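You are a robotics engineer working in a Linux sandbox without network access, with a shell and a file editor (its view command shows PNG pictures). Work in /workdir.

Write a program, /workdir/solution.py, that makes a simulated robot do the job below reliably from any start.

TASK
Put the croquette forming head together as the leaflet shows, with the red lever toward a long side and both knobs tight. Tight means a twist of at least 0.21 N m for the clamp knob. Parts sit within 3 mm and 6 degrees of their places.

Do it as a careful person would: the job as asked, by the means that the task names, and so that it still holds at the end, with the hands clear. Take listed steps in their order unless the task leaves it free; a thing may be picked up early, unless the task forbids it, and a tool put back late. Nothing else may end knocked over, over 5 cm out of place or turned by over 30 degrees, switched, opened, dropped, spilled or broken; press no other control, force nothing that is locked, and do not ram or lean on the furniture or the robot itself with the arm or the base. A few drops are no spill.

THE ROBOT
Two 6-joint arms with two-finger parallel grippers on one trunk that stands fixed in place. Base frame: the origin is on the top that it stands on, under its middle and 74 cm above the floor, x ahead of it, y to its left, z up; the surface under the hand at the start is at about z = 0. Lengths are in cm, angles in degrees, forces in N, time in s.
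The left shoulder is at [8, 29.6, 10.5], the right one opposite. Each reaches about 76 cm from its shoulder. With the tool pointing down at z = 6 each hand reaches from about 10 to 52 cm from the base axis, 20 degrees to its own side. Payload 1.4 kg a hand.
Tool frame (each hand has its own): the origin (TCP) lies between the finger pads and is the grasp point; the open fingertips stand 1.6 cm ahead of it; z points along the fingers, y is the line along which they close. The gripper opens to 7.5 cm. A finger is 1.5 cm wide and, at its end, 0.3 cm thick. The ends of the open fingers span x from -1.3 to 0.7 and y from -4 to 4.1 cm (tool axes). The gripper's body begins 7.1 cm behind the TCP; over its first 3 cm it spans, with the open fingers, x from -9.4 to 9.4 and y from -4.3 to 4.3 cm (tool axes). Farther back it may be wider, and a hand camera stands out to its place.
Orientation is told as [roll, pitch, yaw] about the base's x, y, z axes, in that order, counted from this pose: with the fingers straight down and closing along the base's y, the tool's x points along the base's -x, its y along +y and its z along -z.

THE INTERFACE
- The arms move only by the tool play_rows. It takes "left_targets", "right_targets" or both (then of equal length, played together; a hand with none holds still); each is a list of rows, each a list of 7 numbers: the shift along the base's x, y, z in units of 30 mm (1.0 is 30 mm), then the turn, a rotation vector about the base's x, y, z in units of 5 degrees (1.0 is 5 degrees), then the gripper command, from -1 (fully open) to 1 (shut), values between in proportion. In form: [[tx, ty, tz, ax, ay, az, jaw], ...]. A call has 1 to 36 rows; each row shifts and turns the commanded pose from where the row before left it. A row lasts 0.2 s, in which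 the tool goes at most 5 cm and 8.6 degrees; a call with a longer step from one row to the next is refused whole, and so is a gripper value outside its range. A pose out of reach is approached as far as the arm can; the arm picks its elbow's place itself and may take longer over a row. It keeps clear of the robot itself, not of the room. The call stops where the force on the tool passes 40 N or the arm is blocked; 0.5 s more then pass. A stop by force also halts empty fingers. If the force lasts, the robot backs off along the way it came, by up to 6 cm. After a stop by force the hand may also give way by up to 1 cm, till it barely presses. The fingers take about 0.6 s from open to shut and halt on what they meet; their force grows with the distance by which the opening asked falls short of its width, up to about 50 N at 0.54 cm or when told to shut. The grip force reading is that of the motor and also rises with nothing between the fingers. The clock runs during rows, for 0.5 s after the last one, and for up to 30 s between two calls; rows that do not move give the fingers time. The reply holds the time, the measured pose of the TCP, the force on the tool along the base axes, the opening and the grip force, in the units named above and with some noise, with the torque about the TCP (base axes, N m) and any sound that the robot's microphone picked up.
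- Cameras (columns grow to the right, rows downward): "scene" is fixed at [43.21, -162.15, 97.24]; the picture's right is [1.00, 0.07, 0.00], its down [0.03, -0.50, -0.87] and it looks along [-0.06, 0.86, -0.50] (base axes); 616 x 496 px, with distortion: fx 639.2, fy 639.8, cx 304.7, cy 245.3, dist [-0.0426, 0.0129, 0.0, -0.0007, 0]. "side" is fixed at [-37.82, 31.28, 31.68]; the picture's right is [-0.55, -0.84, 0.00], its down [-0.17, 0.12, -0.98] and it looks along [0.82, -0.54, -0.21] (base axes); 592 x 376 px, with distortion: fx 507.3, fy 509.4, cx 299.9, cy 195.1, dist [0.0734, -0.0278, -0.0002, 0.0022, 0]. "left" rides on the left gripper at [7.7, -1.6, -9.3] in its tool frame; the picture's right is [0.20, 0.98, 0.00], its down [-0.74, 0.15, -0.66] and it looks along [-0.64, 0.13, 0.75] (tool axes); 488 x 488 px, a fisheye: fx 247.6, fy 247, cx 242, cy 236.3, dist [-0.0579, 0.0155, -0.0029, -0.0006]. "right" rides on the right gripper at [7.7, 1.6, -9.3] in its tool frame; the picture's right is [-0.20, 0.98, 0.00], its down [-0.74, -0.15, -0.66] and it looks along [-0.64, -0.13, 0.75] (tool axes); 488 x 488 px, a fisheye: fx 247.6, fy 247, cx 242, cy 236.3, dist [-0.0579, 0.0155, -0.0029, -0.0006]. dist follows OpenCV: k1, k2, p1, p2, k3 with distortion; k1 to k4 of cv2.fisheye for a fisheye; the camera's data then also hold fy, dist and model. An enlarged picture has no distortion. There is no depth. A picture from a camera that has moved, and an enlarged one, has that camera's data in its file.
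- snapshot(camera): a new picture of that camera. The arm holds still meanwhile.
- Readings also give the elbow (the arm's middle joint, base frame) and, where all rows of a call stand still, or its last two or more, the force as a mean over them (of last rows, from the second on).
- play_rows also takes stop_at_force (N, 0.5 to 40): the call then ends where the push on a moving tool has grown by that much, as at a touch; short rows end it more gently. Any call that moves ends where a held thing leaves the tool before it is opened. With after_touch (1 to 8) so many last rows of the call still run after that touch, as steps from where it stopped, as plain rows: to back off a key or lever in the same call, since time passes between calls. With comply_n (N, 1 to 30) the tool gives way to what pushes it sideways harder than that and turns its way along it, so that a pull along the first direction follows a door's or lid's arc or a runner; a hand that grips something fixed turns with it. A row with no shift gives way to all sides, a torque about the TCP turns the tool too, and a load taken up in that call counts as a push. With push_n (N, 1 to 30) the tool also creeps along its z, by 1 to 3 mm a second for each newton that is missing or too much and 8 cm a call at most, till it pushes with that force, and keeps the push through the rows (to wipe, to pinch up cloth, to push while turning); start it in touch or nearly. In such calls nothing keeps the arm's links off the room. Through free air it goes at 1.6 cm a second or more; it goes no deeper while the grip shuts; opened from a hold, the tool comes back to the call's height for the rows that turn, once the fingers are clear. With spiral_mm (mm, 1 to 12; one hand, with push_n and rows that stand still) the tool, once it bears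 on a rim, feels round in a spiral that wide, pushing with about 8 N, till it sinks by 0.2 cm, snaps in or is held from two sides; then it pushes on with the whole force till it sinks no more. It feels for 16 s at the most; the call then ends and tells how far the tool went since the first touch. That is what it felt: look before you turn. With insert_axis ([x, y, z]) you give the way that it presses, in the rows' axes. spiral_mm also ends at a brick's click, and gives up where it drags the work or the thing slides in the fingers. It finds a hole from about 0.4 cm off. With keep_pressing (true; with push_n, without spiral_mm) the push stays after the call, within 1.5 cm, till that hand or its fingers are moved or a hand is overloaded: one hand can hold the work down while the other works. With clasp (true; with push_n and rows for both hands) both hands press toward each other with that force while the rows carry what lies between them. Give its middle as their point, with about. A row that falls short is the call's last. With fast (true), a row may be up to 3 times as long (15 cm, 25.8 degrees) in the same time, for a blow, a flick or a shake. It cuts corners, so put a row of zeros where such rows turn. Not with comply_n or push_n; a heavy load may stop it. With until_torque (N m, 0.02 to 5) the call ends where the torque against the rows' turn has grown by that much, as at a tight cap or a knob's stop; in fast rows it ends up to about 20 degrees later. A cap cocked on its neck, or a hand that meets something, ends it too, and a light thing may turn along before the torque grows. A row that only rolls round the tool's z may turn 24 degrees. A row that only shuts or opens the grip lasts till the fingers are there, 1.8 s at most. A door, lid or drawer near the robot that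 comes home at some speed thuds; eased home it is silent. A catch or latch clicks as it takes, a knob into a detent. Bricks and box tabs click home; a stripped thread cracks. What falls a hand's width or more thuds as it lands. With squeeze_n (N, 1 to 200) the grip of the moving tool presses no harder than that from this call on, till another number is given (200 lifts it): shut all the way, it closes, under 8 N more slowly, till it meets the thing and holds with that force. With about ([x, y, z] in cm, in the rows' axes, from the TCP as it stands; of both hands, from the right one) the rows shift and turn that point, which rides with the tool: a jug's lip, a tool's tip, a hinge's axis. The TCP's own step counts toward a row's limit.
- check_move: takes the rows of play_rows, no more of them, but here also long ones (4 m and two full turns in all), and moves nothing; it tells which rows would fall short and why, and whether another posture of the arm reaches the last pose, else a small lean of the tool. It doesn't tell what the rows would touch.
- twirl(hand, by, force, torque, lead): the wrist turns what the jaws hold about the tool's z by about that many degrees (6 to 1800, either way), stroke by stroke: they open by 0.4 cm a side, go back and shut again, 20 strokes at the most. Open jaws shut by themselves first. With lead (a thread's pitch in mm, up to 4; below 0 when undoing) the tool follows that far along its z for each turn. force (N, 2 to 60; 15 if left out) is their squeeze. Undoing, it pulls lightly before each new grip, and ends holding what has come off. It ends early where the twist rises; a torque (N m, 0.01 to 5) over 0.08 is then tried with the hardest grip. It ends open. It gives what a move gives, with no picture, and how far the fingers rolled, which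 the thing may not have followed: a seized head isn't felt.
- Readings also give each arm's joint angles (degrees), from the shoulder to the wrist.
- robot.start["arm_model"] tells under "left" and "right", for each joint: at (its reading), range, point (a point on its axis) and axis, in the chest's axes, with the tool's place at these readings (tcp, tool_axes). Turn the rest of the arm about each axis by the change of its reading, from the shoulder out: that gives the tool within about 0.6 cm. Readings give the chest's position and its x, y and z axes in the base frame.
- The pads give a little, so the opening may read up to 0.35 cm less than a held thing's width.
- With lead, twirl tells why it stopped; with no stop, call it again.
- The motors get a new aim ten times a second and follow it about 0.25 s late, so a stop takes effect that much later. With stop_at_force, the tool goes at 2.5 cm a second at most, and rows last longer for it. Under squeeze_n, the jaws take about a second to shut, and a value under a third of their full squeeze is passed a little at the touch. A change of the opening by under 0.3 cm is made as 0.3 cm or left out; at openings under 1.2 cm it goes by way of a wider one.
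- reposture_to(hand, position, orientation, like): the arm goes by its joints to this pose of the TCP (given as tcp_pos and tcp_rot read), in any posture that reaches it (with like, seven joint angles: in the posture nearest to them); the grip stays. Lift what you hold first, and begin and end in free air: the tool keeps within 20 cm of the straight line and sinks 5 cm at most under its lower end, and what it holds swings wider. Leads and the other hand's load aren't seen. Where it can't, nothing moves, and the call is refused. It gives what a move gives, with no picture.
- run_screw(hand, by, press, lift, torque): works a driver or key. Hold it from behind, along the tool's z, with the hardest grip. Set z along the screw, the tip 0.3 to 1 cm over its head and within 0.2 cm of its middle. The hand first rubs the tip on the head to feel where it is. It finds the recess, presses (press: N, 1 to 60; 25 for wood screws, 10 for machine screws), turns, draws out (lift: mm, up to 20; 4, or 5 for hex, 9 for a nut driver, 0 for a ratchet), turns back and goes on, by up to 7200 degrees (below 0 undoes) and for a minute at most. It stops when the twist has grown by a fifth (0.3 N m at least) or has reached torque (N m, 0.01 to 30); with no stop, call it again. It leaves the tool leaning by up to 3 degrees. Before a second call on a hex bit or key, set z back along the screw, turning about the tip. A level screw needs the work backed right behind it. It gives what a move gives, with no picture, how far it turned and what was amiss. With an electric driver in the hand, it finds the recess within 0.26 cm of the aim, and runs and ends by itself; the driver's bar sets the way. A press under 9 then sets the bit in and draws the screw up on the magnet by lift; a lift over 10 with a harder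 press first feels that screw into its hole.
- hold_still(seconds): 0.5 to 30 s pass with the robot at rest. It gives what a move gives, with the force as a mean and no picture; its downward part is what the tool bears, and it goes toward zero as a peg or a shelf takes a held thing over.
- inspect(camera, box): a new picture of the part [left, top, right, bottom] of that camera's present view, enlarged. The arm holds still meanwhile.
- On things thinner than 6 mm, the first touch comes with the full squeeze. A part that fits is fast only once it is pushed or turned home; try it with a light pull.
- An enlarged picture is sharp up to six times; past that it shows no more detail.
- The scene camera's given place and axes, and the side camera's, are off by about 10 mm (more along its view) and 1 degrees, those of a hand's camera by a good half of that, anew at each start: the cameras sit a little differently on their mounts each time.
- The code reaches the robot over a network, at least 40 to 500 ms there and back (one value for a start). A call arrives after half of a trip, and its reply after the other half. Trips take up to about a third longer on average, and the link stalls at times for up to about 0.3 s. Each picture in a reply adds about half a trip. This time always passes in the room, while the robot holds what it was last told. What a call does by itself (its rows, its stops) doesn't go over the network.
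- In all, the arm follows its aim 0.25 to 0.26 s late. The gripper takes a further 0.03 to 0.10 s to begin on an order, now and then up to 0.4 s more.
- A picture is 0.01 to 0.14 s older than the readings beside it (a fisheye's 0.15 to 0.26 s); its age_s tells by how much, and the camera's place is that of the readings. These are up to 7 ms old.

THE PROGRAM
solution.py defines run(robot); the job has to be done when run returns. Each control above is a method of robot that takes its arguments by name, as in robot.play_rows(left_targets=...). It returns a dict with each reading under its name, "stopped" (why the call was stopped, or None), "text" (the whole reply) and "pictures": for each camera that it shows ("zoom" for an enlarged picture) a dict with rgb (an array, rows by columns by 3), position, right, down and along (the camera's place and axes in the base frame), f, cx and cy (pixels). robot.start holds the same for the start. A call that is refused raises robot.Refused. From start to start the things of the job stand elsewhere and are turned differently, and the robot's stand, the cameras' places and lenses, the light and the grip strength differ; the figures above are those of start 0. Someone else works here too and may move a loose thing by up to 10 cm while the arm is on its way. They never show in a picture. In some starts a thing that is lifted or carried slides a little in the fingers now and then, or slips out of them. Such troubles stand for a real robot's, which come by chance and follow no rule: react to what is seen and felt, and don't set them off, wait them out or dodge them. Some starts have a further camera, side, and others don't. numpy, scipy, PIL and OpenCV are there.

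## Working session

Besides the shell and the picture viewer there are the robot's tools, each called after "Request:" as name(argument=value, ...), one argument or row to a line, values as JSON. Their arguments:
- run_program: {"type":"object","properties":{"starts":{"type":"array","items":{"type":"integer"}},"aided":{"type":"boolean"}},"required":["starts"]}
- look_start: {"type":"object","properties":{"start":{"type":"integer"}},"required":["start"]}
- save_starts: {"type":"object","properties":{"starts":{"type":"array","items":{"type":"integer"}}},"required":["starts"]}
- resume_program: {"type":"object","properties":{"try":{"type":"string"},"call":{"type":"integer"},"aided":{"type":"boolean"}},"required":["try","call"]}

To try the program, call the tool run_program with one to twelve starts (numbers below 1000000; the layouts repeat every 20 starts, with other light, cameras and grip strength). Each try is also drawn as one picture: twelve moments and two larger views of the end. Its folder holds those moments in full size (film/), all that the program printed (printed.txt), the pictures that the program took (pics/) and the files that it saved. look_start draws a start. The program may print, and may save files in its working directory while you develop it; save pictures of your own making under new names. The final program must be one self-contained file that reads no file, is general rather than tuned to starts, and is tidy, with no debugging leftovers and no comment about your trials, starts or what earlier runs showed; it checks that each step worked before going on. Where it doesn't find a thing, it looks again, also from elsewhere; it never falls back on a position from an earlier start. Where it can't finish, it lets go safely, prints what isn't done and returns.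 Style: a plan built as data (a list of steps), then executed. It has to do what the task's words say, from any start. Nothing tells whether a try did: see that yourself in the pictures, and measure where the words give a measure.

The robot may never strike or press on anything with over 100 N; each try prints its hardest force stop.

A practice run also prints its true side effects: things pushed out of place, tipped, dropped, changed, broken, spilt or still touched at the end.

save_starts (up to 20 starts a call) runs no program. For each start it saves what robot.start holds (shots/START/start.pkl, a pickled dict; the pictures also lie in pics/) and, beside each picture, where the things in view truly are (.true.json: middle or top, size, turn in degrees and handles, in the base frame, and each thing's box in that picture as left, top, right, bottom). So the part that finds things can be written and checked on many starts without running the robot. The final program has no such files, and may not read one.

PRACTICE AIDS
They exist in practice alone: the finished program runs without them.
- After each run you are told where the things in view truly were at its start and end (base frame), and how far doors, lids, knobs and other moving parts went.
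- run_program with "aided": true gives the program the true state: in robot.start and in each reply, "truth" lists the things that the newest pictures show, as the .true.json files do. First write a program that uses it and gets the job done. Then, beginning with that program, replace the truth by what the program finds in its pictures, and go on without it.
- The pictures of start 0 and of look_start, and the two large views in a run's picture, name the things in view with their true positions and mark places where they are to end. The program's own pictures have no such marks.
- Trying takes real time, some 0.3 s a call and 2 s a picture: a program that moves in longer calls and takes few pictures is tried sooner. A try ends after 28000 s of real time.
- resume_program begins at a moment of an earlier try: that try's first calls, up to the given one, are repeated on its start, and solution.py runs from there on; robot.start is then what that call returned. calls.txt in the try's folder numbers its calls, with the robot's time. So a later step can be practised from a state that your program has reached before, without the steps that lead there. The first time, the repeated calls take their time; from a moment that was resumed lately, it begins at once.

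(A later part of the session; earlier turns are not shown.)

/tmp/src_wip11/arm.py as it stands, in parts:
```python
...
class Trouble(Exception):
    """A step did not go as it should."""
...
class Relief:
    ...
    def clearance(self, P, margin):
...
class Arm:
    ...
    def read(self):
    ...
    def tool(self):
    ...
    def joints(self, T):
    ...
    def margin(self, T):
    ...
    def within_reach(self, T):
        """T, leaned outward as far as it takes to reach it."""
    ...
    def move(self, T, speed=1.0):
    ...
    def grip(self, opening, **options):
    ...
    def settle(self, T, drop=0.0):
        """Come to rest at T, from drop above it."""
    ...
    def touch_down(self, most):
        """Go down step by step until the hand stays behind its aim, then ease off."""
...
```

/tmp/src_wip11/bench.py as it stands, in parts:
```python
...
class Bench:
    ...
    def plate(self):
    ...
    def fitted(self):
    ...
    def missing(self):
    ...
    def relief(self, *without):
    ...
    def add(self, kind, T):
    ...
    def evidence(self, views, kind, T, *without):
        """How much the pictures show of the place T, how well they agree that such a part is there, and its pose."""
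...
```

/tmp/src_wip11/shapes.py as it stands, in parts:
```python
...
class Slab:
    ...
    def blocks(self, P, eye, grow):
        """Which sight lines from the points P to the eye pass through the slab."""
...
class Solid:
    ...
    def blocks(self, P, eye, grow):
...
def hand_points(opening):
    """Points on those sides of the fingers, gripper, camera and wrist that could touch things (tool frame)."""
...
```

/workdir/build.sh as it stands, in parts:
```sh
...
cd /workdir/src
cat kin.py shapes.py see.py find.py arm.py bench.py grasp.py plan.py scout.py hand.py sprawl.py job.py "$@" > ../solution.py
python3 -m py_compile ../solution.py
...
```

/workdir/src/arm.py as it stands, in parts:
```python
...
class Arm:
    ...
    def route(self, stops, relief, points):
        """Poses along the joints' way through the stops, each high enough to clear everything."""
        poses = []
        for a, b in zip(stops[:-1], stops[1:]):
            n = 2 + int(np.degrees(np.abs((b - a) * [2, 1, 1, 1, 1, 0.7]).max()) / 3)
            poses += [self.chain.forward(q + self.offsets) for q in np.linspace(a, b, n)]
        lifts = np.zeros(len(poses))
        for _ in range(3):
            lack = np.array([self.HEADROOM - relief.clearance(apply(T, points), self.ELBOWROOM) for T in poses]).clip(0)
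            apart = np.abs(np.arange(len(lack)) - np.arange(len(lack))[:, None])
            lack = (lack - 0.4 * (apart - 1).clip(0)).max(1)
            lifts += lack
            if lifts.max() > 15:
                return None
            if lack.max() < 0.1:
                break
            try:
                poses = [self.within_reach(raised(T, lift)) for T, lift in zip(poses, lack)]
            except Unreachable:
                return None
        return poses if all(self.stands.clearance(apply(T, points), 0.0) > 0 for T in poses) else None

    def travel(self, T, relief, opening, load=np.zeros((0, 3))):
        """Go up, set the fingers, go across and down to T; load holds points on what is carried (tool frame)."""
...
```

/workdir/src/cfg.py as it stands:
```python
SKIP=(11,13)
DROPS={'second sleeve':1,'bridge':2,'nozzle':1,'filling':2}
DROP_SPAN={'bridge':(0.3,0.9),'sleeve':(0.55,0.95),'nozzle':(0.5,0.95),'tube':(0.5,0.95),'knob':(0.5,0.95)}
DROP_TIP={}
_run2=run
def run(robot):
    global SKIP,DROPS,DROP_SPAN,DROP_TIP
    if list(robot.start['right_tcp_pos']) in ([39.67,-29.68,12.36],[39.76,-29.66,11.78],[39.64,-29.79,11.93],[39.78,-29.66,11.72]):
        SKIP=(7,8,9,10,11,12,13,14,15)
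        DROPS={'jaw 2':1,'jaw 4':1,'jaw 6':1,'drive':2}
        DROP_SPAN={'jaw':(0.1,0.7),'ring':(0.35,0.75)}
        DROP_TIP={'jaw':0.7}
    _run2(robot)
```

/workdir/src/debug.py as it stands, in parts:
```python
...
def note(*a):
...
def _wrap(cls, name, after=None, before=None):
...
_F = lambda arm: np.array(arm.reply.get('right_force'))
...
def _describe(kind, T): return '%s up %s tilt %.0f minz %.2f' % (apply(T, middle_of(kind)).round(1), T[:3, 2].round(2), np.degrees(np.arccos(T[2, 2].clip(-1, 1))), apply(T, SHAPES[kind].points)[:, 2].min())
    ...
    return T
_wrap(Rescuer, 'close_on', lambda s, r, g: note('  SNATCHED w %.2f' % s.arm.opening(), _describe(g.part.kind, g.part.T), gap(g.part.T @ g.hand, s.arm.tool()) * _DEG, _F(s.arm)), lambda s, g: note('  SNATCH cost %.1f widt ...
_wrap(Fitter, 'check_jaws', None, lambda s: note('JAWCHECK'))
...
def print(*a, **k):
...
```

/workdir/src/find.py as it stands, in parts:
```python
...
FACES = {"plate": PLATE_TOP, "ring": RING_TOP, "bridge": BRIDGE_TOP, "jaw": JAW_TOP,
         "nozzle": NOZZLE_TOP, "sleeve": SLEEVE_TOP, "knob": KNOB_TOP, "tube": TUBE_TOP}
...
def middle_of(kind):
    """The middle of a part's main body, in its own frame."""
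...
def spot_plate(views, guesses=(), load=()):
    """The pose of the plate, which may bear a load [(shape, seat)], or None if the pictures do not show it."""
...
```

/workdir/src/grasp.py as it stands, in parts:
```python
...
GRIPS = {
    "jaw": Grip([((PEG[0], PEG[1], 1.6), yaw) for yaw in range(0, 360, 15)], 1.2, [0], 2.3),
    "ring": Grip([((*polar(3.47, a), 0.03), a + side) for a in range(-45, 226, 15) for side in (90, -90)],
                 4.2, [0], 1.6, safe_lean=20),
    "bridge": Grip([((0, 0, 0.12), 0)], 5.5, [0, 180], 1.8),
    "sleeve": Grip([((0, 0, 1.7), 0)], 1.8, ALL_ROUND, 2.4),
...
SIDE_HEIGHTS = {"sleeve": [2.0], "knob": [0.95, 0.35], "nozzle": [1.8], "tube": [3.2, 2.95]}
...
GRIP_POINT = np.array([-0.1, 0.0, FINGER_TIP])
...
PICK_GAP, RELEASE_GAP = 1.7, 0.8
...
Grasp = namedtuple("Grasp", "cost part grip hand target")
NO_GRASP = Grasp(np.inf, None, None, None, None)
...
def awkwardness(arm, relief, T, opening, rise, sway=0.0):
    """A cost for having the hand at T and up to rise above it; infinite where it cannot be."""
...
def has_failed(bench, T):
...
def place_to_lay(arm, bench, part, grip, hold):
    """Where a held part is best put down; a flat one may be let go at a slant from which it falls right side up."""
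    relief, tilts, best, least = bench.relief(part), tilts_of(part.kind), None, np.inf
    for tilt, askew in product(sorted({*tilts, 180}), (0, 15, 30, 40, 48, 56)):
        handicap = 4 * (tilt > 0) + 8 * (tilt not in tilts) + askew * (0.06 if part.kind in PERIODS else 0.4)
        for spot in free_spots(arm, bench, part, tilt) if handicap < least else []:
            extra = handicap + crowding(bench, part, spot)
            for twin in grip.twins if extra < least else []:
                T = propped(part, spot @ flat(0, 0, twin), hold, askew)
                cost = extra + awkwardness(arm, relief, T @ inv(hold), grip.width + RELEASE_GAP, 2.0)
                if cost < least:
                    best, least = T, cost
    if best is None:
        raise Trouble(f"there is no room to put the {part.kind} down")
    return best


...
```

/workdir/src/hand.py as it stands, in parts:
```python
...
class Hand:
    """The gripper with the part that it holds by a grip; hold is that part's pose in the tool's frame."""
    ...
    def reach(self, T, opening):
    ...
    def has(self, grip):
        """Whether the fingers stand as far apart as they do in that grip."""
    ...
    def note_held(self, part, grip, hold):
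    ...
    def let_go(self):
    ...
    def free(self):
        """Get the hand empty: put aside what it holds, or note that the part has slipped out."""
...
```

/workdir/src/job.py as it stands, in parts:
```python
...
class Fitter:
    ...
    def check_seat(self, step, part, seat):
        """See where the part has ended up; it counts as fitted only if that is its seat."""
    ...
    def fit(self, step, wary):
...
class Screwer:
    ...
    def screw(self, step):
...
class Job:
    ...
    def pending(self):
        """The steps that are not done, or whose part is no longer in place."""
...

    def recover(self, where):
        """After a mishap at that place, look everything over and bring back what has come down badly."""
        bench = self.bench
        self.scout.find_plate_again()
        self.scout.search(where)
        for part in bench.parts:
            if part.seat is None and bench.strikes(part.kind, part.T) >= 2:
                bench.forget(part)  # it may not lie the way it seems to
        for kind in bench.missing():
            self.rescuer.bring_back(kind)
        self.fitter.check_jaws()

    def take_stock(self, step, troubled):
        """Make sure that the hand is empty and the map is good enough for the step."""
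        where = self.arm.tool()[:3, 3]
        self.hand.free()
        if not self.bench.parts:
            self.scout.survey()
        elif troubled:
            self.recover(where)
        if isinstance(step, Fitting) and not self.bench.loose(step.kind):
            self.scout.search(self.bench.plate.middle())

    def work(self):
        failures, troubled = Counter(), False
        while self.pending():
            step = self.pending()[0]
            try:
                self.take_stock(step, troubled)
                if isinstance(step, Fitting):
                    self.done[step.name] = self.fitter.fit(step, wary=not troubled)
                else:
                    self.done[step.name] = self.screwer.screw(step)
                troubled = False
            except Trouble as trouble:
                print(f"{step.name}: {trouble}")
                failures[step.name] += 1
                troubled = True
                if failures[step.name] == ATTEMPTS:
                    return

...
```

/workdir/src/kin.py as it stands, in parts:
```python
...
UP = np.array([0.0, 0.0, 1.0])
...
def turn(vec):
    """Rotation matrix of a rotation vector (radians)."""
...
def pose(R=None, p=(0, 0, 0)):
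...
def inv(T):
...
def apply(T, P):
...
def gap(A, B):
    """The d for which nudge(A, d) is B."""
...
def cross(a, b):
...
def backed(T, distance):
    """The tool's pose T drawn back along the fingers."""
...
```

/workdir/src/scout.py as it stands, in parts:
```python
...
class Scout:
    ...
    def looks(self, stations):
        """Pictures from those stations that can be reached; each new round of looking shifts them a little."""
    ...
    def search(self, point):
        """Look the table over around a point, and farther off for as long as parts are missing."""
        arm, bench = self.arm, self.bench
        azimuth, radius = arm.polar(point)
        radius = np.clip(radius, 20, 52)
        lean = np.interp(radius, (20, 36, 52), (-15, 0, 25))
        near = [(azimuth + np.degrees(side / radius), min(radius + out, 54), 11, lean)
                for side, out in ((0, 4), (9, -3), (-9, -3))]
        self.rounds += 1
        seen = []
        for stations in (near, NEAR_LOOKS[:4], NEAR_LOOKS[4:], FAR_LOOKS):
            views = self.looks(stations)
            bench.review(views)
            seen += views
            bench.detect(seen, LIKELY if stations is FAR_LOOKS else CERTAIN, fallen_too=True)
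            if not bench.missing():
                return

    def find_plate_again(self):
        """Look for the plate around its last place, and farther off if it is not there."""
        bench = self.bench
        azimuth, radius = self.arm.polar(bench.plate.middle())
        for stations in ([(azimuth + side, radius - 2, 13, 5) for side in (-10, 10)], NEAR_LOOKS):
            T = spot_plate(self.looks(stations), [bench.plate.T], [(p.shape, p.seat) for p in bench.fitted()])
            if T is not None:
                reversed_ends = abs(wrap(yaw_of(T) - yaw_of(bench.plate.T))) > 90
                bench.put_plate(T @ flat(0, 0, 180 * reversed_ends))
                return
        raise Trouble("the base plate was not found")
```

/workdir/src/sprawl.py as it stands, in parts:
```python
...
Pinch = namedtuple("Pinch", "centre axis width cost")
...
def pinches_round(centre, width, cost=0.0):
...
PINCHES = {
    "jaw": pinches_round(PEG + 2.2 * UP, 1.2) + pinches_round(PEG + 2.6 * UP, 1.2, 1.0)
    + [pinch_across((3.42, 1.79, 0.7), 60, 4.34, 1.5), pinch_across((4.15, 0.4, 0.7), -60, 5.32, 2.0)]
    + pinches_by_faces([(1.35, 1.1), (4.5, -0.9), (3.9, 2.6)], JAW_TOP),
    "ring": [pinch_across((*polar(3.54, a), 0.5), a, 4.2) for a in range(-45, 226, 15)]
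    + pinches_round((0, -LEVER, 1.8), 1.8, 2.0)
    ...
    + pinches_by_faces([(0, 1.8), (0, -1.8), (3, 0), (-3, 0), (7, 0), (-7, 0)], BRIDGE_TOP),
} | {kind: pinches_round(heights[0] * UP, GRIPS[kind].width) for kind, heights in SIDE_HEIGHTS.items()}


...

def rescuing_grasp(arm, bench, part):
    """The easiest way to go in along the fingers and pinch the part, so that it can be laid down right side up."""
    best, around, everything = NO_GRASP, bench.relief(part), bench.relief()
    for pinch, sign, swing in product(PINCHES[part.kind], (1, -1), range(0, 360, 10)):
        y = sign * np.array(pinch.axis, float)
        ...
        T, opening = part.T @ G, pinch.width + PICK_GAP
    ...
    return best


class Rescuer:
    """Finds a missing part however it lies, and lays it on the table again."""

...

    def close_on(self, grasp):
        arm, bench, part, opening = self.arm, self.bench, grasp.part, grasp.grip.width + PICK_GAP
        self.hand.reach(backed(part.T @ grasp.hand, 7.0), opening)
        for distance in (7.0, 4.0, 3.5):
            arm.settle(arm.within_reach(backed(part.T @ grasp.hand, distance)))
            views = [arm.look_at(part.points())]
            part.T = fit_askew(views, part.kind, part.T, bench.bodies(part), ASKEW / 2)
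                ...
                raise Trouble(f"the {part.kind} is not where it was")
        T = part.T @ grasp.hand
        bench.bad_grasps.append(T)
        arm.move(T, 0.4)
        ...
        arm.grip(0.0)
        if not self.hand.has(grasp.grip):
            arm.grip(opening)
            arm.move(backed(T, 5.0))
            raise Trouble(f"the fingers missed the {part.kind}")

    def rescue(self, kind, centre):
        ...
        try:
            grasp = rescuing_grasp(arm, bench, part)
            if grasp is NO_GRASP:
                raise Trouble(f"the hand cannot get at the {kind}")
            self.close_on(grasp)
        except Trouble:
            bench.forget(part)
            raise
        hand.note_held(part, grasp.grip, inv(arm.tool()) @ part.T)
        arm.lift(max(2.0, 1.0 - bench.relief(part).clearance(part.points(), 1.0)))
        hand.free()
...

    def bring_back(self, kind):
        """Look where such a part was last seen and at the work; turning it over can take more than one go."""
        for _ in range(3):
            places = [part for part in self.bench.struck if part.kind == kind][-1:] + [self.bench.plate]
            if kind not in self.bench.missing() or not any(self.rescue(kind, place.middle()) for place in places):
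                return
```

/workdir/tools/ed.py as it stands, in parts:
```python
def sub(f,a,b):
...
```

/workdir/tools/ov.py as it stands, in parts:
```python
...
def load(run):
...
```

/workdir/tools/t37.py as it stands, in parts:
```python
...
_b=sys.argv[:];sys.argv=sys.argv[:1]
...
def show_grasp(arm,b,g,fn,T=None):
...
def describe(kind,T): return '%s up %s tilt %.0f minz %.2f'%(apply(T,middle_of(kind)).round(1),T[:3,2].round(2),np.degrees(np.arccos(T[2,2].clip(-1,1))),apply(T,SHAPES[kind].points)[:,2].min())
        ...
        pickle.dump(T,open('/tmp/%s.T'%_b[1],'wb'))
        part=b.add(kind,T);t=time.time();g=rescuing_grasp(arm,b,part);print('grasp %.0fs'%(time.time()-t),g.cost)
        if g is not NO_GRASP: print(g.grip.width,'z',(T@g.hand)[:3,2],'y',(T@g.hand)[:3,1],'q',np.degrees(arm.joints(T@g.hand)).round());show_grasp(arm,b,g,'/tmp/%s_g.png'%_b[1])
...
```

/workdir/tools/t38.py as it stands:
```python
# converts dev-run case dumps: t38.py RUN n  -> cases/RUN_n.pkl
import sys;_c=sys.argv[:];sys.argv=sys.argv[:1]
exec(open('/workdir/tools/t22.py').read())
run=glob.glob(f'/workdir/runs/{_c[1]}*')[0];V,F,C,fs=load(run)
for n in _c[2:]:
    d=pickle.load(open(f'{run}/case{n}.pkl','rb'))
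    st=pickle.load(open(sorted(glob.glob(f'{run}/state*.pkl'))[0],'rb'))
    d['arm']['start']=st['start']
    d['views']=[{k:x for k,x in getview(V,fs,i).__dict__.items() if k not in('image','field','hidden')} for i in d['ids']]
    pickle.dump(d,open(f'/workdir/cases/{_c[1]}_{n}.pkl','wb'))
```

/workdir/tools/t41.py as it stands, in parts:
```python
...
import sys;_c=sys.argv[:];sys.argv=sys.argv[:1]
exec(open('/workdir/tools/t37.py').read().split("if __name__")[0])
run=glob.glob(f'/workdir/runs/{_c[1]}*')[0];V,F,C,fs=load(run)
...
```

```bash
cd /workdir; for r in 38 34 42 35; do grep -n -E "SNATCH|TROUBLE|ASKEW|SETDOWN|DROPPED" runs/036_start$r/log.txt | head -24| cut -c1-200; echo; done; python3 - <<'E'
import pickle
V,F,C=pickle.load(open('/workdir/runs/036_start38/dbg.pkl','rb'))
for i,c in enumerate(C):
    if 150<i<162 or 216<i<228: print(i,c[0],c[2].get('right_grip_width'),c[2].get('right_tcp_pos'),c[2].get('right_force'))
E
```

```text
60:  89  345 DROPPED jaw at [ 37.81 -24.4   11.84] plate [ 40.39 -22.79]
61:  90  345 TROUBLE jaw 2 on its pin: dropped
67: 146  485 ASKEW jaw near [ 37.27 -24.4    8.61] 8 views -> [ 30.4 -25.4   3.3] up [ 0.44  0.05 -0.9 ] tilt 154 minz 0.31
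72: 146  486   SNATCH cost 11.9 width 4.34 z [ 0.4   0.39 -0.83] y [0.9  0.01 0.44] q [-20. -12. 148.  30.  57.  64.]
86: 159  527 TROUBLE jaw 2 on its pin: the fingers missed the jaw
91: 212  667 ASKEW jaw near [ 30.59 -25.49   2.97] 7 views -> [ 33.4 -24.3   2.8] up [ 0.04  0.01 -1.  ] tilt 178 minz -0.17
96: 212  667   SNATCH cost 12.0 width 4.34 z [-0.07  0.5  -0.86] y [0.98 0.21 0.04] q [-13.  20. 115.  60.  59.  55.]
110: 225  712 TROUBLE jaw 2 on its pin: the fingers missed the jaw
115: 278  850 ASKEW jaw near [ 33.17 -24.44   3.2 ] 8 views -> [ 33.2 -24.4   3. ] up [ 0.02 -0.01 -1.  ] tilt 179 minz -0.03
120: 278  852   SNATCH cost 11.4 width 5.32 z [ 0.15  0.11 -0.98] y [-0.68  0.73 -0.02] q [ 15.   4. 122.  47.  83. -33.]
133: 289  875   SNATCHED w 5.17 [ 33.3 -24.3   3.1] up [-0.   -0.01 -1.  ] tilt 179 minz 0.12 [ 0.12  0.18  0.16 -0.13  0.02 -0.07] [-0.7 -0.2  0.1]
134: 292  880   SETDOWN jaw [ 28.7 -13.5   3. ] up [-0. -0. -1.] tilt 180 minz 0.00
141: 354 1030 ASKEW jaw near [ 28.68 -13.54   0.  ] 8 views -> [ 29.5 -12.2   2.5] up [-0.23 -0.54 -0.81] tilt 144 minz 0.10
146: 354 1032   SNATCH cost 6.1 width 1.4 z [ 0.47  0.67 -0.58] y [0.23 0.54 0.81] q [  5. -15. 161.  -6.  48.  43.]
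159: 365 1065   SNATCHED w 1.31 [ 29.8 -12.2   2.5] up [-0.22 -0.54 -0.81] tilt 144 minz 0.12 [-0.02 -0.04  0.   -0.08 -0.06 -0.1 ] [ 0.6  0.9 -0.6]
160: 368 1071   SETDOWN jaw [27.  -3.2  1.1] up [ 0.48 -0.13  0.87] tilt 30 minz 0.00
167: 380 1117 ASKEW jaw near [26.96 -3.21  0.  ] 0 views -> False
171: 380 1122 ASKEW jaw near [ 40.81 -22.63   0.  ] 0 views -> False
177: 380 1125 TROUBLE jaw 2 on its pin: a pose is out of reach
179: 380 1128 TROUBLE jaw 2 on its pin: the base plate was not found
181: 380 1129 TROUBLE jaw 2 on its pin: the base plate was not found
183: 380 1131 TROUBLE jaw 2 on its pin: the base plate was not found
185: 380 1134 TROUBLE jaw 2 on its pin: the base plate was not found
187: 380 1136 TROUBLE jaw 2 on its pin: the base plate was not found

55:  87  355 DROPPED jaw at [15.33 -6.68 11.05] plate [ 42.49 -14.7 ]
56:  88  356 TROUBLE jaw 2 on its pin: dropped
148: 168  546 DROPPED jaw at [40.73 -1.92 13.07] plate [ 42.55 -14.7 ]
149: 169  547 TROUBLE jaw 4 on its pin: dropped
232: 245  724 DROPPED jaw at [15.72  1.03 12.69] plate [ 42.44 -14.53]
233: 246  725 TROUBLE jaw 6 on its pin: dropped
259: 291  860 TROUBLE jaw 6 on its pin: the jaw is not where it was
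284: 335  954 TROUBLE jaw 6 on its pin: the jaw is not where it was
289: 376 1074 ASKEW jaw near [8.   3.32 0.  ] 3 views -> [9. 3. 3.] up [-0.87 -0.05 -0.5 ] tilt 120 minz 0.35
294: 376 1076   SNATCH cost 11.3 width 4.34 z [-0.43  0.35 -0.83] y [-0.34  0.79  0.51] q [ 64.  14. 121.  41.  54.  38.]
307: 387 1112   SNATCHED w 4.18 [9.  3.2 3. ] up [-0.87 -0.05 -0.49] tilt 119 minz 0.40 [-0.03 -0.03  0.03 -0.45 -0.04  0.08] [ 0.2 -0.7  0.5]
308: 390 1118   SETDOWN jaw [21.   7.1  3. ] up [-0. -0. -1.] tilt 180 minz 0.00
315: 447 1292 ASKEW jaw near [20.97  7.09  0.  ] 7 views -> [22.2  8.1  2.6] up [-0.48 -0.26 -0.83] tilt 147 minz 0.19
320: 447 1293   SNATCH cost 6.4 width 1.4 z [ 0.36  0.81 -0.46] y [-0.48 -0.26 -0.83] q [ 79.   5. 155. -38.  99. -66.]
333: 458 1327   SNATCHED w 1.32 [22.1  8.5  2.8] up [-0.5  -0.26 -0.82] tilt 145 minz 0.38 [ 0.04 -0.07  0.11  0.01  0.   -0.02] [-0.9 -0.7  0.9]
334: 461 1337   SETDOWN jaw [ 33.4 -24.2   1.5] up [0.25 0.43 0.87] tilt 30 minz 0.00
398: 524 1515 DROPPED ring at [ 41.19 -11.23   9.73] plate [ 42.5  -14.69]
399: 525 1516 TROUBLE drive ring over the pegs: dropped
405: 581 1696 ASKEW ring near [ 42.46 -14.69   7.89] 8 views -> [ 40.1 -15.5   4.8] up [0.   0.01 1.  ] tilt 0 minz 4.70
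410: 581 1697   SNATCH cost 0.0 width 4.2 z [ 0.17  0.03 -0.99] y [-0.2   0.98 -0.01] q [17. 22. 93. 59. 88.  4.]
423: 592 1738   SNATCHED w 4.18 [ 40.2 -15.6   4.7] up [0. 0. 1.] tilt 0 minz 4.71 [-0.08  0.15 -0.08 -0.48 -0.46  0.21] [0.6 0.  1.9]
424: 595 1744   SETDOWN ring [16.5 -4.   0. ] up [0. 0. 1.] tilt 0 minz 0.00
466: 631 1832 TROUBLE drive ring over the pegs: the arm stopped (stopped in row 6 (right hand): the held thing left the tool; the commanded pose is now the measured one)
537: 680 2001 TROUBLE The forming head is put together.

62:  90  325 DROPPED jaw at [ 33.3  -14.3   11.25] plate [ 37.02 -13.44]
63:  91  326 TROUBLE jaw 2 on its pin: dropped
152: 167  496 DROPPED jaw at [31.36 -4.24 13.68] plate [ 37.12 -13.42]
153: 168  497 TROUBLE jaw 4 on its pin: dropped
240: 243  659 DROPPED jaw at [36.91 -8.98 13.28] plate [ 37.07 -13.38]
241: 244  660 TROUBLE jaw 6 on its pin: dropped
324: 308  777 DROPPED ring at [ 36.72 -17.1   10.77] plate [ 36.96 -13.43]
325: 309  778 TROUBLE drive ring over the pegs: dropped
331: 365  929 ASKEW ring near [ 36.98 -13.63   8.95] 8 views -> [ 37.1 -14.3   4.8] up [ 0.01 -0.    1.  ] tilt 0 minz 4.72
336: 365  929   SNATCH cost 0.1 width 4.2 z [ 0.34  0.03 -0.94] y [-0.09  1.    0.01] q [ 22.   7. 111.  41.  96.  17.]
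349: 376  972   SNATCHED w 4.24 [ 37.1 -14.3   4.8] up [-0.   -0.01  1.  ] tilt 0 minz 4.75 [ 0.06  0.01  0.2  -0.15 -0.46  0.13] [-1.4  0.9 -0.1]
350: 379  979   SETDOWN ring [16.5 -4.   2.3] up [0.13 0.23 0.97] tilt 15 minz 0.00
386: 414 1053 TROUBLE drive ring over the pegs: the arm stopped (stopped in row 5 (right hand): the held thing left the tool; the commanded pose is now the measured one)
421: 444 1115 DROPPED ring at [ 36.52 -10.11  11.95] plate [ 37.06 -13.52]
422: 445 1116 TROUBLE drive ring over the pegs: dropped
428: 501 1289 ASKEW ring near [ 37.2  -13.46  10.01] 8 views -> [ 34.3 -11.6   6.3] up [ 0.25 -0.16  0.95] tilt 17 minz 4.63
433: 501 1290   SNATCH cost 0.3 width 4.2 z [ 0.04 -0.02 -1.  ] y [0.55 0.84 0.  ] q [ 25.  12. 102.  63.  93.  58.]
446: 512 1332   SNATCHED w 4.20 [ 34.2 -11.7   6.2] up [ 0.25 -0.17  0.95] tilt 17 minz 4.58 [-0.02  0.03  0.14 -0.25  0.1  -0.13] [ 2.3  1.1 -0.3]
447: 515 1339   SETDOWN ring [16.5 -4.   1.4] up [0.13 0.23 0.97] tilt 15 minz -0.00
489: 552 1420 TROUBLE drive ring over the pegs: the arm stopped (stopped in row 6 (right hand): the held thing left the tool; the commanded pose is now the measured one)
560: 599 1569 TROUBLE The forming head is put together.
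561: 599 1569 TROUBLE calls 599 time 1569 cpu 164 MB 488

60:  89  347 DROPPED jaw at [ 34.56 -24.5   10.89] plate [ 43.19 -24.62]
61:  90  348 TROUBLE jaw 2 on its pin: dropped
154: 168  514 DROPPED jaw at [ 25.7  -23.41  12.31] plate [ 43.17 -24.62]
155: 169  515 TROUBLE jaw 4 on its pin: dropped
175: 216  626 TROUBLE jaw 4 on its pin: the jaw is not where it was
194: 260  729 TROUBLE jaw 4 on its pin: the jaw is not where it was
201: 313  862 ASKEW jaw near [ 27.57 -27.58   0.  ] 7 views -> [ 28.2 -27.7   0.6] up [-0.23  0.29  0.93] tilt 22 minz 0.09
206: 313  863   SNATCH cost 1.3 width 1.2 z [ 0.03 -0.02 -1.  ] y [0.79 0.61 0.01] q [  1.  -3. 128.  52.  90.  50.]
219: 324  885   SNATCHED w 1.06 [ 28.2 -27.7   0.8] up [-0.26  0.33  0.91] tilt 25 minz 0.14 [-0.02 -0.02  0.11 -0.14 -0.07  0.18] [-0.2  0.   4. ]
220: 327  889   SETDOWN jaw [16.5 -4.  -0. ] up [0. 0. 1.] tilt 0 minz 0.00
319: 410 1067   SETDOWN jaw [ 33.5 -10.    0. ] up [-0. -0.  1.] tilt 0 minz 0.02
332: 434 1123 DROPPED jaw at [ 35.33 -11.73  10.97] plate [ 43.16 -24.63]
333: 435 1124 TROUBLE jaw 6 on its pin: dropped
356: 453 1159 TROUBLE jaw 6 on its pin: the jaw does not sit right
440: 525 1348 DROPPED ring at [ 47.29 -31.5   12.31] plate [ 43.15 -24.55]
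441: 526 1349 TROUBLE drive ring over the pegs: dropped
464: 544 1387 TROUBLE drive ring over the pegs: the jaw does not sit right
540: 603 1535 DROPPED ring at [ 42.27 -27.87  12.15] plate [ 43.25 -24.49]
541: 604 1536 TROUBLE drive ring over the pegs: dropped
547: 660 1703 ASKEW ring near [ 43.08 -24.52  10.4 ] 8 views -> [ 50.9 -30.7   4.1] up [ 0.69 -0.22  0.69] tilt 47 minz 0.06
552: 660 1705   SNATCH cost 4.3 width 1.8 z [ 0.42 -0.41 -0.81] y [ 0.47  0.86 -0.19] q [ 13.  45.  67.  46. 118.  30.]
565: 671 1746   SNATCHED w 1.73 [ 50.9 -30.7   4.3] up [ 0.68 -0.23  0.69] tilt 46 minz 0.29 [ 0.09 -0.1   0.06  0.18 -0.04 -0.09] [-1.6  0.6 -0.1]
566: 674 1756   SETDOWN ring [14.6 -6.5  2.8] up [-0.13  0.48  0.87] tilt 30 minz 0.00
567: 674 1756 TROUBLE drive ring over the pegs: a pose is out of reach

151 inspect None None None
152 play_rows 6.07 [28.45, -26.43, 6.55] [-0.1, 0.8, -1.0]
153 inspect None None None
154 play_rows 6.07 [30.07, -25.4, 4.18] [-0.5, -1.5, 2.0]
155 play_rows 6.05 [30.39, -25.26, 4.15] [0.1, -1.2, 4.9]
156 play_rows 0.0 [30.14, -25.01, 4.41] [-2.9, -1.5, 7.2]
157 play_rows 6.05 [30.51, -25.21, 4.17] [-0.4, -1.1, 3.8]
158 play_rows 6.07 [27.85, -27.06, 7.58] [0.3, 0.2, -1.5]
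159 play_rows 6.07 [27.91, -27.13, 10.51] [-0.6, 1.1, -0.1]
160 play_rows 0.7 [38.16, -31.96, 12.88] [-0.8, 0.6, -1.4]
161 snapshot None None None
217 inspect None None None
218 play_rows 6.03 [33.53, -26.42, 6.95] [0.4, 0.2, 0.0]
219 inspect None None None
220 play_rows 6.03 [33.28, -24.79, 4.26] [0.2, -0.1, -0.8]
221 play_rows 6.03 [33.25, -24.66, 3.95] [-0.2, 0.1, 1.1]
222 play_rows 4.75 [33.45, -24.64, 3.98] [4.3, -2.0, 2.8]
223 play_rows 6.07 [33.44, -24.62, 3.98] [1.7, -1.2, -0.1]
224 play_rows 6.07 [33.54, -27.1, 8.21] [-1.0, -0.4, -0.1]
225 play_rows 6.07 [33.72, -27.11, 9.9] [-0.7, -0.2, -1.5]
226 play_rows 0.7 [38.83, -28.54, 12.79] [-0.2, 0.0, 0.1]
227 snapshot None None None
```

```bash
cd /workdir; sed -n 424,470p runs/036_start34/log.txt | cut -c1-230; echo; sed -n 350,390p runs/036_start42/log.txt | cut -c1-230
```

```text
 595 1744   SETDOWN ring [16.5 -4.   0. ] up [0. 0. 1.] tilt 0 minz 0.00
 597 1754    fit v234 ring share 0.82 n 700 [-0.07  0.07  0.05  0.06 -0.29  0.17]
 598 1760    settle [ 0.07 -0.6  -0.39 -1.45 -0.18 -0.23] [ 0.  -0.8 -1.7] q [ 60.   5. 123.  46.  88.  -1.] cmd-q [ 0.1 -0.7  0.  -0.6 -0.9  0.3]
 601 1766    touched [19.36 -6.57  2.15] [19.36 -6.39  2.05] [ 0.7 -0.5 -1.2]
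 603 1769   FORGET ring [16.48 -4.04  0.  ]
 603 1769 SEARCH [16.48 -4.04  0.  ]
 608 1780   part ring [16.38 -5.01] -180 1.0
 608 1780 SEARCHED []
 608 1780 JAWCHECK
 609 1784   check
 610 1786    fit v237 plate share 0.67 n 700 [-0.14 -0.03  0.13  0.03 -0.38  0.01]
 610 1786    fit v237 jaw share 0.76 n 367 [ 0.02 -0.11 -0.1  -1.68 -0.18  0.74]
 610 1786   check
 611 1787    fit v238 plate share 0.64 n 700 [ 0.01 -0.03  0.1  -0.06 -0.5  -0.21]
 611 1787    fit v238 jaw share 0.75 n 317 [ 0.01  0.02  0.01  0.62 -0.05  0.85]
 611 1787   check
 612 1789    fit v239 plate share 0.66 n 700 [ 0.01  0.04  0.12  0.19 -0.47  0.09]
 612 1789    fit v239 jaw share 0.78 n 309 [ 0.01 -0.01  0.06 -0.4  -0.34 -0.32]
 612 1789   check
 613 1791    fit v240 plate share 0.70 n 700 [-0.   -0.    0.13  0.24 -0.28  0.01]
 613 1791    fit v240 jaw share 0.76 n 353 [-0.05  0.08  0.01  0.41  1.69 -2.69]
 613 1791   check
 614 1793    fit v241 plate share 0.65 n 700 [ 0.01 -0.01  0.13  0.08 -0.6  -0.04]
 614 1793    fit v241 jaw share 0.72 n 316 [-0.01 -0.02  0.05  0.03  0.03  0.29]
 614 1793   check
 615 1794    fit v242 plate share 0.66 n 700 [-0.01  0.02  0.13  0.27 -0.24  0.08]
 615 1794    fit v242 jaw share 0.78 n 296 [-0.   -0.05  0.07 -0.73  0.26  0.2 ]
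 615 1796   pick ring cost 1.2 az/r [67.43 27.07] q [ 59.   3. 127.  47.  90.  27.] lean 7
 618 1802    fit v243 ring share 0.77 n 700 [-0.21 -0.24  0.27 -0.23 -0.24 -0.14]
 619 1806    settle [-0.03  0.39  0.38  1.04 -0.28 -0.01] [0.2 0.1 1. ] q [ 59.   1. 123.  52.  90.  27.] cmd-q [-0.  -0.2  0.7 -0.6  0.1  0.1]
 620 1807    fit v244 ring share 0.78 n 700 [ 0.01 -0.07 -0.03 -0.1  -0.04  0.02]
 621 1810    settle [ 0.11  0.18  0.21  0.51 -0.24 -0.05] [-0.2  0.1  0.7] q [ 58.   2. 123.  52.  90.  27.] cmd-q [ 0.2 -0.1  0.9 -0.6  0.1  0.3]
 622 1812    fit v245 ring share 0.79 n 700 [-0.03  0.    0.    0.05 -0.   -0.12]
 623 1815    settle [-0.02  0.06  0.   -0.   -0.24  0.03] [ 0.1  0.2 -0.1] q [ 59.   2. 123.  52.  90.  27.] cmd-q [-0.1 -0.2  0.7 -0.5 -0.1  0.1]
 624 1817    fit v246 ring share 0.78 n 700 [ 0.04 -0.01  0.01 -0.01 -0.01  0.14]
 626 1820    lower [ 0.01  0.08  0.03  0.13 -0.28 -0.2 ] [0.4 0.1 0.8]
 630 1829    fit v247 ring share 0.81 n 700 [-0.02 -0.02  0.02  0.1  -0.07  0.05]
 630 1829    fit v247 ring share 0.81 n 700 [-0.02 -0.02  0.02  0.05 -0.07  0.06]
 630 1829    fit v247 ring share 0.81 n 700 [-0.02 -0.02  0.02  0.1  -0.07  0.05]
 630 1829   picked w 4.20 hold vs plan [-0.02  0.01 -0.05  0.14 -0.06 -0.08]
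 631 1832 TEXT ['stopped in row 6 (right hand): the held thing left the tool; the commanded pose is now the measured one']
 631 1832 STOPPED stopped in row 6 (right hand): the held thing left the tool; the commanded pose is now the [16.74, -8.9, 9.3] w 0.0
 631 1832 TROUBLE drive ring over the pegs: the arm stopped (stopped in row 6 (right hand): the held thing left the tool; the commanded pose is now the measured one)
 631 1832 STEP 6 drive ring over the pegs AGAIN
 632 1833   FORGET ring [16.67 -4.89  7.73]
 637 1843 REPLATE [ 0.13 -0.11  0.    0.    0.    0.04]
 637 1843 SEARCH [18.16 -8.02  9.44]

 379  979   SETDOWN ring [16.5 -4.   2.3] up [0.13 0.23 0.97] tilt 15 minz 0.00
 381  985    fit v144 ring share 0.80 n 700 [-0.03 -0.11  0.05 -0.12 -0.09 -0.56]
 382  991    settle [ 0.19 -0.32 -0.21 -1.07 -0.49 -0.28] [ 1.3  0.5 -1.8] q [ 61.   9. 113.  52.  92.   2.] cmd-q [ 0.2 -0.8 -0.3  0.1 -0.9  0.4]
 388 1003    touched [19.57 -5.89  2.47] [19.49 -6.06  2.17] [-0.2 -0.6 -0.1]
 390 1005   FORGET ring [16.49 -4.04  0.  ]
 390 1005 SEARCH [16.49 -4.04  0.  ]
 395 1014   part ring [16.64 -4.12] -180 1.0
 395 1014 SEARCHED []
 395 1014 JAWCHECK
 396 1017   check
 397 1018    fit v147 plate share 0.67 n 700 [-0.05  0.15  0.18  0.19 -0.59 -0.07]
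 397 1018    fit v147 jaw share 0.77 n 346 [-0.    0.01  0.09  0.2   0.35  0.  ]
 397 1018   check
 398 1020    fit v148 plate share 0.67 n 700 [-0.02 -0.01  0.16  0.29 -0.33 -0.01]
 398 1020    fit v148 jaw share 0.79 n 366 [ 0.06 -0.07 -0.1  -2.17 -0.4   0.43]
 398 1020   check
 399 1022    fit v149 plate share 0.66 n 700 [ 0.04  0.01  0.21  0.03 -0.7  -0.03]
 399 1022    fit v149 jaw share 0.75 n 324 [-0.    0.07 -0.07  0.67  0.16  0.31]
 399 1022   check
 400 1023    fit v150 plate share 0.68 n 700 [-0.03 -0.    0.16  0.36 -0.2  -0.01]
 400 1023    fit v150 jaw share 0.77 n 316 [-0.01  0.03  0.02 -0.35  1.29 -0.62]
 400 1023   check
 401 1025    fit v151 plate share 0.66 n 700 [ 0.03  0.01  0.2   0.02 -0.78  0.06]
 401 1025    fit v151 jaw share 0.75 n 319 [-0.03  0.03  0.02  0.12 -0.17  0.37]
 401 1025   check
 402 1026    fit v152 plate share 0.66 n 700 [-0.03 -0.    0.16  0.33 -0.29  0.02]
 402 1027    fit v152 jaw share 0.78 n 302 [ 0.   -0.01  0.07 -0.7   0.12 -0.59]
 402 1028   pick ring cost 0.8 az/r [67.65 27.99] q [ 75.   5. 124.  36.  94.  15.] lean 14
 405 1034    fit v153 ring share 0.76 n 700 [-0.14 -0.21  0.47 -0.91 -0.42 -0.3 ]
 406 1038    settle [-0.01  0.32  0.39  1.06  0.13  0.28] [0.8 0.4 0.6] q [ 74.   2. 121.  40.  93.  14.] cmd-q [ 0.2 -0.1  0.1  0.2  0.2  0.6]
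 407 1039    fit v154 ring share 0.77 n 700 [ 0.02 -0.02 -0.03 -0.09  0.    0.03]
 408 1043    settle [-0.03  0.04  0.12  0.33  0.05 -0.06] [0.1 0.1 1.5] q [ 74.   2. 121.  40.  93.  15.] cmd-q [ 0.2 -0.  -0.1  0.2  0.1  0.5]
 409 1044    fit v155 ring share 0.76 n 700 [ 0.03  0.01  0.   -0.02  0.02  0.04]
 411 1046    lower [ 0.03  0.05  0.09  0.32  0.07 -0.1 ] [-0.3  0.   2.7]
 414 1053 TEXT ['stopped in row 5 (right hand): the held thing left the tool; the commanded pose is now the measured one']
 414 1053 STOPPED stopped in row 5 (right hand): the held thing left the tool; the commanded pose is now the [13.84, -2.17, 5.95] w 0.0
 414 1053 TROUBLE drive ring over the pegs: the arm stopped (stopped in row 5 (right hand): the held thing left the tool; the commanded pose is now the measured one)
 414 1053 STEP 6 drive ring over the pegs AGAIN
 415 1054   FORGET ring [16.47 -4.54  3.93]
 420 1064 REPLATE [ 0.16 -0.16  0.    0.    0.   -0.07]
 420 1064 SEARCH [13.35 -3.14  5.74]
```

```bash
cd /workdir; cat tools/ed.py; cat > /tmp/e.py <<'E'
exec(open('/workdir/tools/ed.py').read())
sub('arm.py','''for T in poses) else None

    def travel''','''for T in poses[2:]) else None

    def travel''')
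sub('grasp.py','''                cost = extra + awkwardness(arm, relief, T @ inv(hold), grip.width + RELEASE_GAP, 2.0)
                if cost < least:
                    best, least = T, cost
''','''                hand, opening = T @ inv(hold), round(grip.width + RELEASE_GAP, 1)
                cost = extra + awkwardness(arm, relief, hand, opening, 2.0)
                if cost < least and arm.stands.clearance(apply(backed(hand, 6.0), hand_points(opening)), 3.0) > 0:
                    best, least = T, cost
''')
sub('sprawl.py','''} | {kind: pinches_round(heights[0] * UP, GRIPS[kind].width) for kind, heights in SIDE_HEIGHTS.items()}
''','''} | {kind: pinches_round(heights[0] * UP, GRIPS[kind].width) + [Pinch(middle_of(kind), UP, FACES[kind], 1.0)]
     for kind, heights in SIDE_HEIGHTS.items()}
# Where room is short, the fingers open less wide (cm beyond the part's width) or come in tipped (degrees).
SQUEEZES = list(product((PICK_GAP, 0.9), (0, 18, -18)))
# hand: the tool's pose in the part's frame before the fingers shut; hold: the part's pose in the tool's afterwards.
Snatch = namedtuple("Snatch", "grip opening hand hold")
''')
s=open('/workdir/src/sprawl.py').read()
a=s.index('def rescuing_grasp');b=s.index('class Rescuer')
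s=s[:a]+'''def best_snatch(arm, bench, part):
    """The easiest way to go in along the fingers and pinch the part, so that it can be laid down right side up."""
    best, least, around, everything = None, np.inf, bench.relief(part), bench.relief()
    for (spare, roll), pinch, sign, swing in product(SQUEEZES, PINCHES[part.kind], (1, -1), range(0, 360, 10)):
        y = sign * np.array(pinch.axis, float)
        z = turn(np.radians(swing) * y) @ (UP if abs(y[2]) < 0.5 else (1, 0, 0))
        pads = pose(np.array([cross(y, z), y, z]).T, pinch.centre)
        square, G = (pads @ pose(turn(np.radians([tip, 0, 0]))) @ pose(p=0.5 * UP - GRIP_POINT) for tip in (0, roll))
        T, opening = part.T @ G, pinch.width + spare
        cost = pinch.cost + np.interp(z[2], (-0.95, -0.7, 0, 0.35, 1), (0, 0.5, 2, 6, 9))
        cost += 2.5 * (PICK_GAP - spare) + 0.12 * abs(roll)
        if T[2, 2] > -0.2 or cost >= least or arm.margin(backed(T, 4)) < 1.5:
            continue
        cost += awkwardness(arm, around, T, opening, 3.0, 0.5) + 2 * has_failed(bench, T)
        points = hand_points(round(opening, 1))
        if cost < least and everything.clearance(apply(backed(T, 7), points), 0.5) > 0:
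            cost += sum(extra for room, extra in ((0.1, np.inf), (0.4, 1.0))
                        if part.shape.blocks(apply(G, points), apply(G, -1000 * UP), room).any())
            if cost < least:
                best, least = Snatch(GRIPS[part.kind]._replace(width=pinch.width), opening, G, inv(square)), cost
    if best is None:
        raise Trouble(f"the hand cannot get at the {part.kind}")
    return best


'''+s[b:]
open('/workdir/src/sprawl.py','w').write(s)
sub('sprawl.py','''    def close_on(self, grasp):
        arm, bench, part, opening = self.arm, self.bench, grasp.part, grasp.grip.width + PICK_GAP
        self.hand.reach(backed(part.T @ grasp.hand, 7.0), opening)
        for distance in (7.0, 4.0, 3.5):
            arm.settle(arm.within_reach(backed(part.T @ grasp.hand, distance)))
''','''    def close_on(self, part, snatch):
        arm, bench = self.arm, self.bench
        self.hand.reach(backed(part.T @ snatch.hand, 7.0), snatch.opening)
        for distance in (7.0, 4.0, 3.5):
            arm.settle(arm.within_reach(backed(part.T @ snatch.hand, distance)))
''')
sub('sprawl.py','''        T = part.T @ grasp.hand
        bench.bad_grasps.append(T)''','''        T = part.T @ snatch.hand
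        bench.bad_grasps.append(T)''')
sub('sprawl.py','''        if not self.hand.has(grasp.grip):
            arm.grip(opening)
            arm.move(backed(T, 5.0))
            raise Trouble(f"the fingers missed the {part.kind}")
''','''        if not self.hand.has(snatch.grip):
            arm.grip(snatch.opening)
            arm.move(backed(T, 5.0))
            raise Trouble(f"the fingers missed the {part.kind}")
        self.hand.note_held(part, snatch.grip, snatch.hold)
''')
sub('sprawl.py','''            grasp = rescuing_grasp(arm, bench, part)
            if grasp is NO_GRASP:
                raise Trouble(f"the hand cannot get at the {kind}")
            self.close_on(grasp)
''','''            self.close_on(part, best_snatch(arm, bench, part))
''')
sub('sprawl.py','''        hand.note_held(part, grasp.grip, inv(arm.tool()) @ part.T)
''','')
sub('scout.py','''        """Look for the plate around its last place, and farther off if it is not there."""''','''        """Look for the plate around its last place, and farther off if it is not there; gives the pictures."""''')
sub('scout.py','''            T = spot_plate(self.looks(stations), [bench.plate.T], [(p.shape, p.seat) for p in bench.fitted()])
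''','''            views = self.looks(stations)
            T = spot_plate(views, [bench.plate.T], [(p.shape, p.seat) for p in bench.fitted()])
''')
sub('scout.py','''180 * reversed_ends))
                return
''','''180 * reversed_ends))
                return views
''')
sub('job.py','''    def recover(self, where):
        """After a mishap at that place, look everything over and bring back what has come down badly."""
        bench = self.bench
        self.scout.find_plate_again()
''','''    def look_on_seat(self, step, views):
        """A part that has slipped out right over its seat may have dropped into place."""
        for seat in step.seats:
            seen = self.bench.evidence(views, step.kind, self.bench.plate.T @ seat)
            if step.kind in self.bench.missing() and seen.weight > 0.5 and seen.share > 0.62:
                self.done[step.name] = self.bench.add(step.kind, self.bench.plate.T @ seat)
                self.fitter.check_seat(step, self.done[step.name], seat)

    def recover(self, step, where):
        """After a mishap at that place, look everything over and bring back what has come down badly."""
        bench, views = self.bench, self.scout.find_plate_again()
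        if isinstance(step, Fitting):
            self.look_on_seat(step, views)
''')
sub('job.py','''            self.recover(where)''','''            self.recover(step, where)''')
sub('job.py','''                if isinstance(step, Fitting):
                    self.done[step.name] = self.fitter.fit(step, wary=not troubled)
                else:
                    self.done[step.name] = self.screwer.screw(step)
''','''                if isinstance(step, Screwing):
                    self.done[step.name] = self.screwer.screw(step)
                elif step in self.pending():
                    self.done[step.name] = self.fitter.fit(step, wary=not troubled)
''')
sub('job.py','''        for _ in range(3):
            with suppress(Trouble):
                self.hand.free()
                self.scout.go''','''        for empty in (self.hand.free, self.hand.free, self.hand.leave):
            with suppress(Trouble):
                empty()
                self.scout.go''')
s=open('/workdir/src/hand.py').read()
s+='''
    def leave(self):
        """As a last resort, lower what the hand holds onto whatever is under it."""
        if self.part:
            self.arm.touch_down(self.arm.tool()[2, 3] + 1.0)
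            self.let_go()
'''
open('/workdir/src/hand.py','w').write(s)
sub('debug.py','''_wrap(Rescuer, 'close_on', lambda s, r, g: note('  SNATCHED w %.2f' % s.arm.opening(), _describe(g.part.kind, g.part.T), gap(g.part.T @ g.hand, s.arm.tool()) * _DEG, _F(s.arm)), lambda s, g: note('  SNATCH cost %.1f width' % g.cost, g.grip.width, 'z', (g.part.T @ g.hand)[:3, 2], 'y', (g.part.T @ g.hand)[:3, 1], 'q', np.degrees(s.arm.joints(g.part.T @ g.hand)).round()))''',
'''_wrap(Rescuer, 'close_on', lambda s, r, p, g: note('  SNATCHED w %.2f' % s.arm.opening(), _describe(p.kind, p.T), gap(p.T @ g.hand, s.arm.tool()) * _DEG, _F(s.arm)), lambda s, p, g: note('  SNATCH open %.1f roll %.0f width' % (g.opening, np.degrees(gap(inv(g.hold), g.hand)[3])), g.grip.width, 'z', (p.T @ g.hand)[:3, 2], 'y', (p.T @ g.hand)[:3, 1], 'q', np.degrees(s.arm.joints(p.T @ g.hand)).round()))
_wrap(Job, 'look_on_seat', None, lambda s, step, views: note('ONSEAT', [np.array(s.bench.evidence(views, step.kind, s.bench.plate.T @ seat)[:2]) for seat in step.seats], s.bench.missing()))''')
E
python3 /tmp/e.py && ./build.sh debug.py drop.py cfg.py; awk 'length>120' src/{kin,shapes,see,find,arm,bench,grasp,plan,scout,hand,sprawl,job}.py
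```

```text
def sub(f,a,b):
    f='/workdir/src/'+f; s=open(f).read(); assert s.count(a)==1,(f,a,s.count(a)); open(f,'w').write(s.replace(a,b))
```

```bash
cd /workdir; python3 - <<'E'
s=open('tools/t37.py').read()
a=s.index("        part=b.add(kind,T);t=time.time();g=rescuing_grasp")
s=s[:a]+'''        part=b.add(kind,T);t=time.time();sn=best_snatch(arm,b,part);print('grasp %.0fs'%(time.time()-t),sn.opening)
        g=Grasp(0,part,sn.grip._replace(width=sn.opening-PICK_GAP),sn.hand,None)
        print(sn.grip.width,'z',(T@g.hand)[:3,2],'y',(T@g.hand)[:3,1],'q',np.degrees(arm.joints(T@g.hand)).round());show_grasp(arm,b,g,'/tmp/%s_g.png'%_b[1])
        h=Hand(arm,b);h.note_held(part,sn.grip,sn.hold);arm.grip=lambda *a,**k:0;arm.opening=lambda:1.0;h.lift_clear=lambda r:0;g=g._replace(hand=inv(sn.hold))
        h.set_down=lambda U:(print('down',describe(kind,U),'z',(U@g.hand)[:3,2],'y',(U@g.hand)[:3,1],'q',np.degrees(arm.joints(U@g.hand)).round()),setattr(part,'T',U),show_grasp(arm,b,g,'/tmp/%s_d.png'%_b[1]))
        t=time.time();h.free();print('%.0fs'%(time.time()-t))
'''
open('tools/t37.py','w').write(s)
E
python3 tools/t38.py 036_start35 660; python3 tools/t38.py 036_start38 354
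(for c in 036_start20_476 036_start25_823 036_start38_354; do python3 tools/t37.py $c 2>&1 | grep -v "^   " | sed "s/^/$c /"; done) > /tmp/o1 & (for c in 036_start29_361 036_start35_660 033_start104; do python3 tools/t37.py $c 2>&1 | grep -v "^   "| sed "s/^/$c /"; done) > /tmp/o2; wait; cat /tmp/o1 /tmp/o2
```

```text
036_start20_476 find 28s [ 42.  -28.1   1. ] up [-0.27 -0.23  0.94] tilt 21 minz 0.03
036_start20_476 grasp 1s 5.8500000000000005
036_start20_476 4.95 z [ 0.266  0.233 -0.935] y [0.763 0.542 0.352] q [-13.  20. 107.  39.  71.  44.]
036_start20_476 down [ 34. -32.  -0.] up [0. 0. 1.] tilt 0 minz 0.00 z [ 0. -0. -1.] y [0. 1. 0.] q [ -3.  21. 105.  53.  88.  -2.]
036_start20_476 0s
036_start25_823 find 14s [ 44.  -13.    1.6] up [0.07 0.97 0.23] tilt 77 minz 0.38
036_start25_823 Traceback (most recent call last):
036_start25_823   File "/workdir/tools/t37.py", line 40, in <module>
036_start25_823   File "<string>", line 166, in best_snatch
036_start25_823 Trouble: the hand cannot get at the tube
036_start38_354 find 23s [ 29.5 -12.2   2.5] up [-0.23 -0.54 -0.81] tilt 144 minz 0.10
036_start38_354 grasp 2s 3.0999999999999996
036_start38_354 1.4 z [ 0.468  0.668 -0.579] y [0.234 0.538 0.81 ] q [  5. -15. 161.  -6.  48.  43.]
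036_start38_354 down [ 28.7 -13.5   1.7] up [ 0.72 -0.19  0.67] tilt 48 minz 0.00 z [ 0.646 -0.173 -0.743] y [-0.718  0.192 -0.669] q [ 64.   6. 128.  38. 128. -19.]
036_start38_354 1s
036_start29_361 find 17s [ 35.5 -11.2   2.6] up [0.22 0.97 0.04] tilt 88 minz 1.63
036_start29_361 Traceback (most recent call last):
036_start29_361   File "/workdir/tools/t37.py", line 40, in <module>
036_start29_361   File "<string>", line 166, in best_snatch
036_start29_361 Trouble: the hand cannot get at the sleeve
036_start35_660 find 30s [ 50.9 -30.7   4.1] up [ 0.69 -0.22  0.69] tilt 47 minz 0.06
036_start35_660 grasp 4s 5.9
036_start35_660 4.2 z [ 0.101  0.173 -0.98 ] y [0.131 0.974 0.185] q [-10.  50.  51.  74.  78.  -4.]
036_start35_660 down [15.6 -3.7  1.9] up [0.18 0.18 0.97] tilt 15 minz 0.00 z [ 0.406  0.406 -0.819] y [-0.707  0.707  0.   ] q [ 69. -19. 146.  19. 102.  17.]
036_start35_660 1s
033_start104 find 23s [ 51.4 -36.1   4. ] up [ 0.66 -0.31  0.69] tilt 47 minz -0.03
033_start104 grasp 4s 3.5
033_start104 1.8 z [ 0.378 -0.441 -0.814] y [ 0.564  0.807 -0.176] q [  6.  47.  63.  44. 121.  31.]
033_start104 down [30.5 -6.4  2.8] up [0.25 0.43 0.87] tilt 30 minz -0.00 z [ 0.383  0.663 -0.643] y [-0.866  0.5    0.   ] q [ 58.  -9. 146. -11.  90.  -2.]
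033_start104 1s
```

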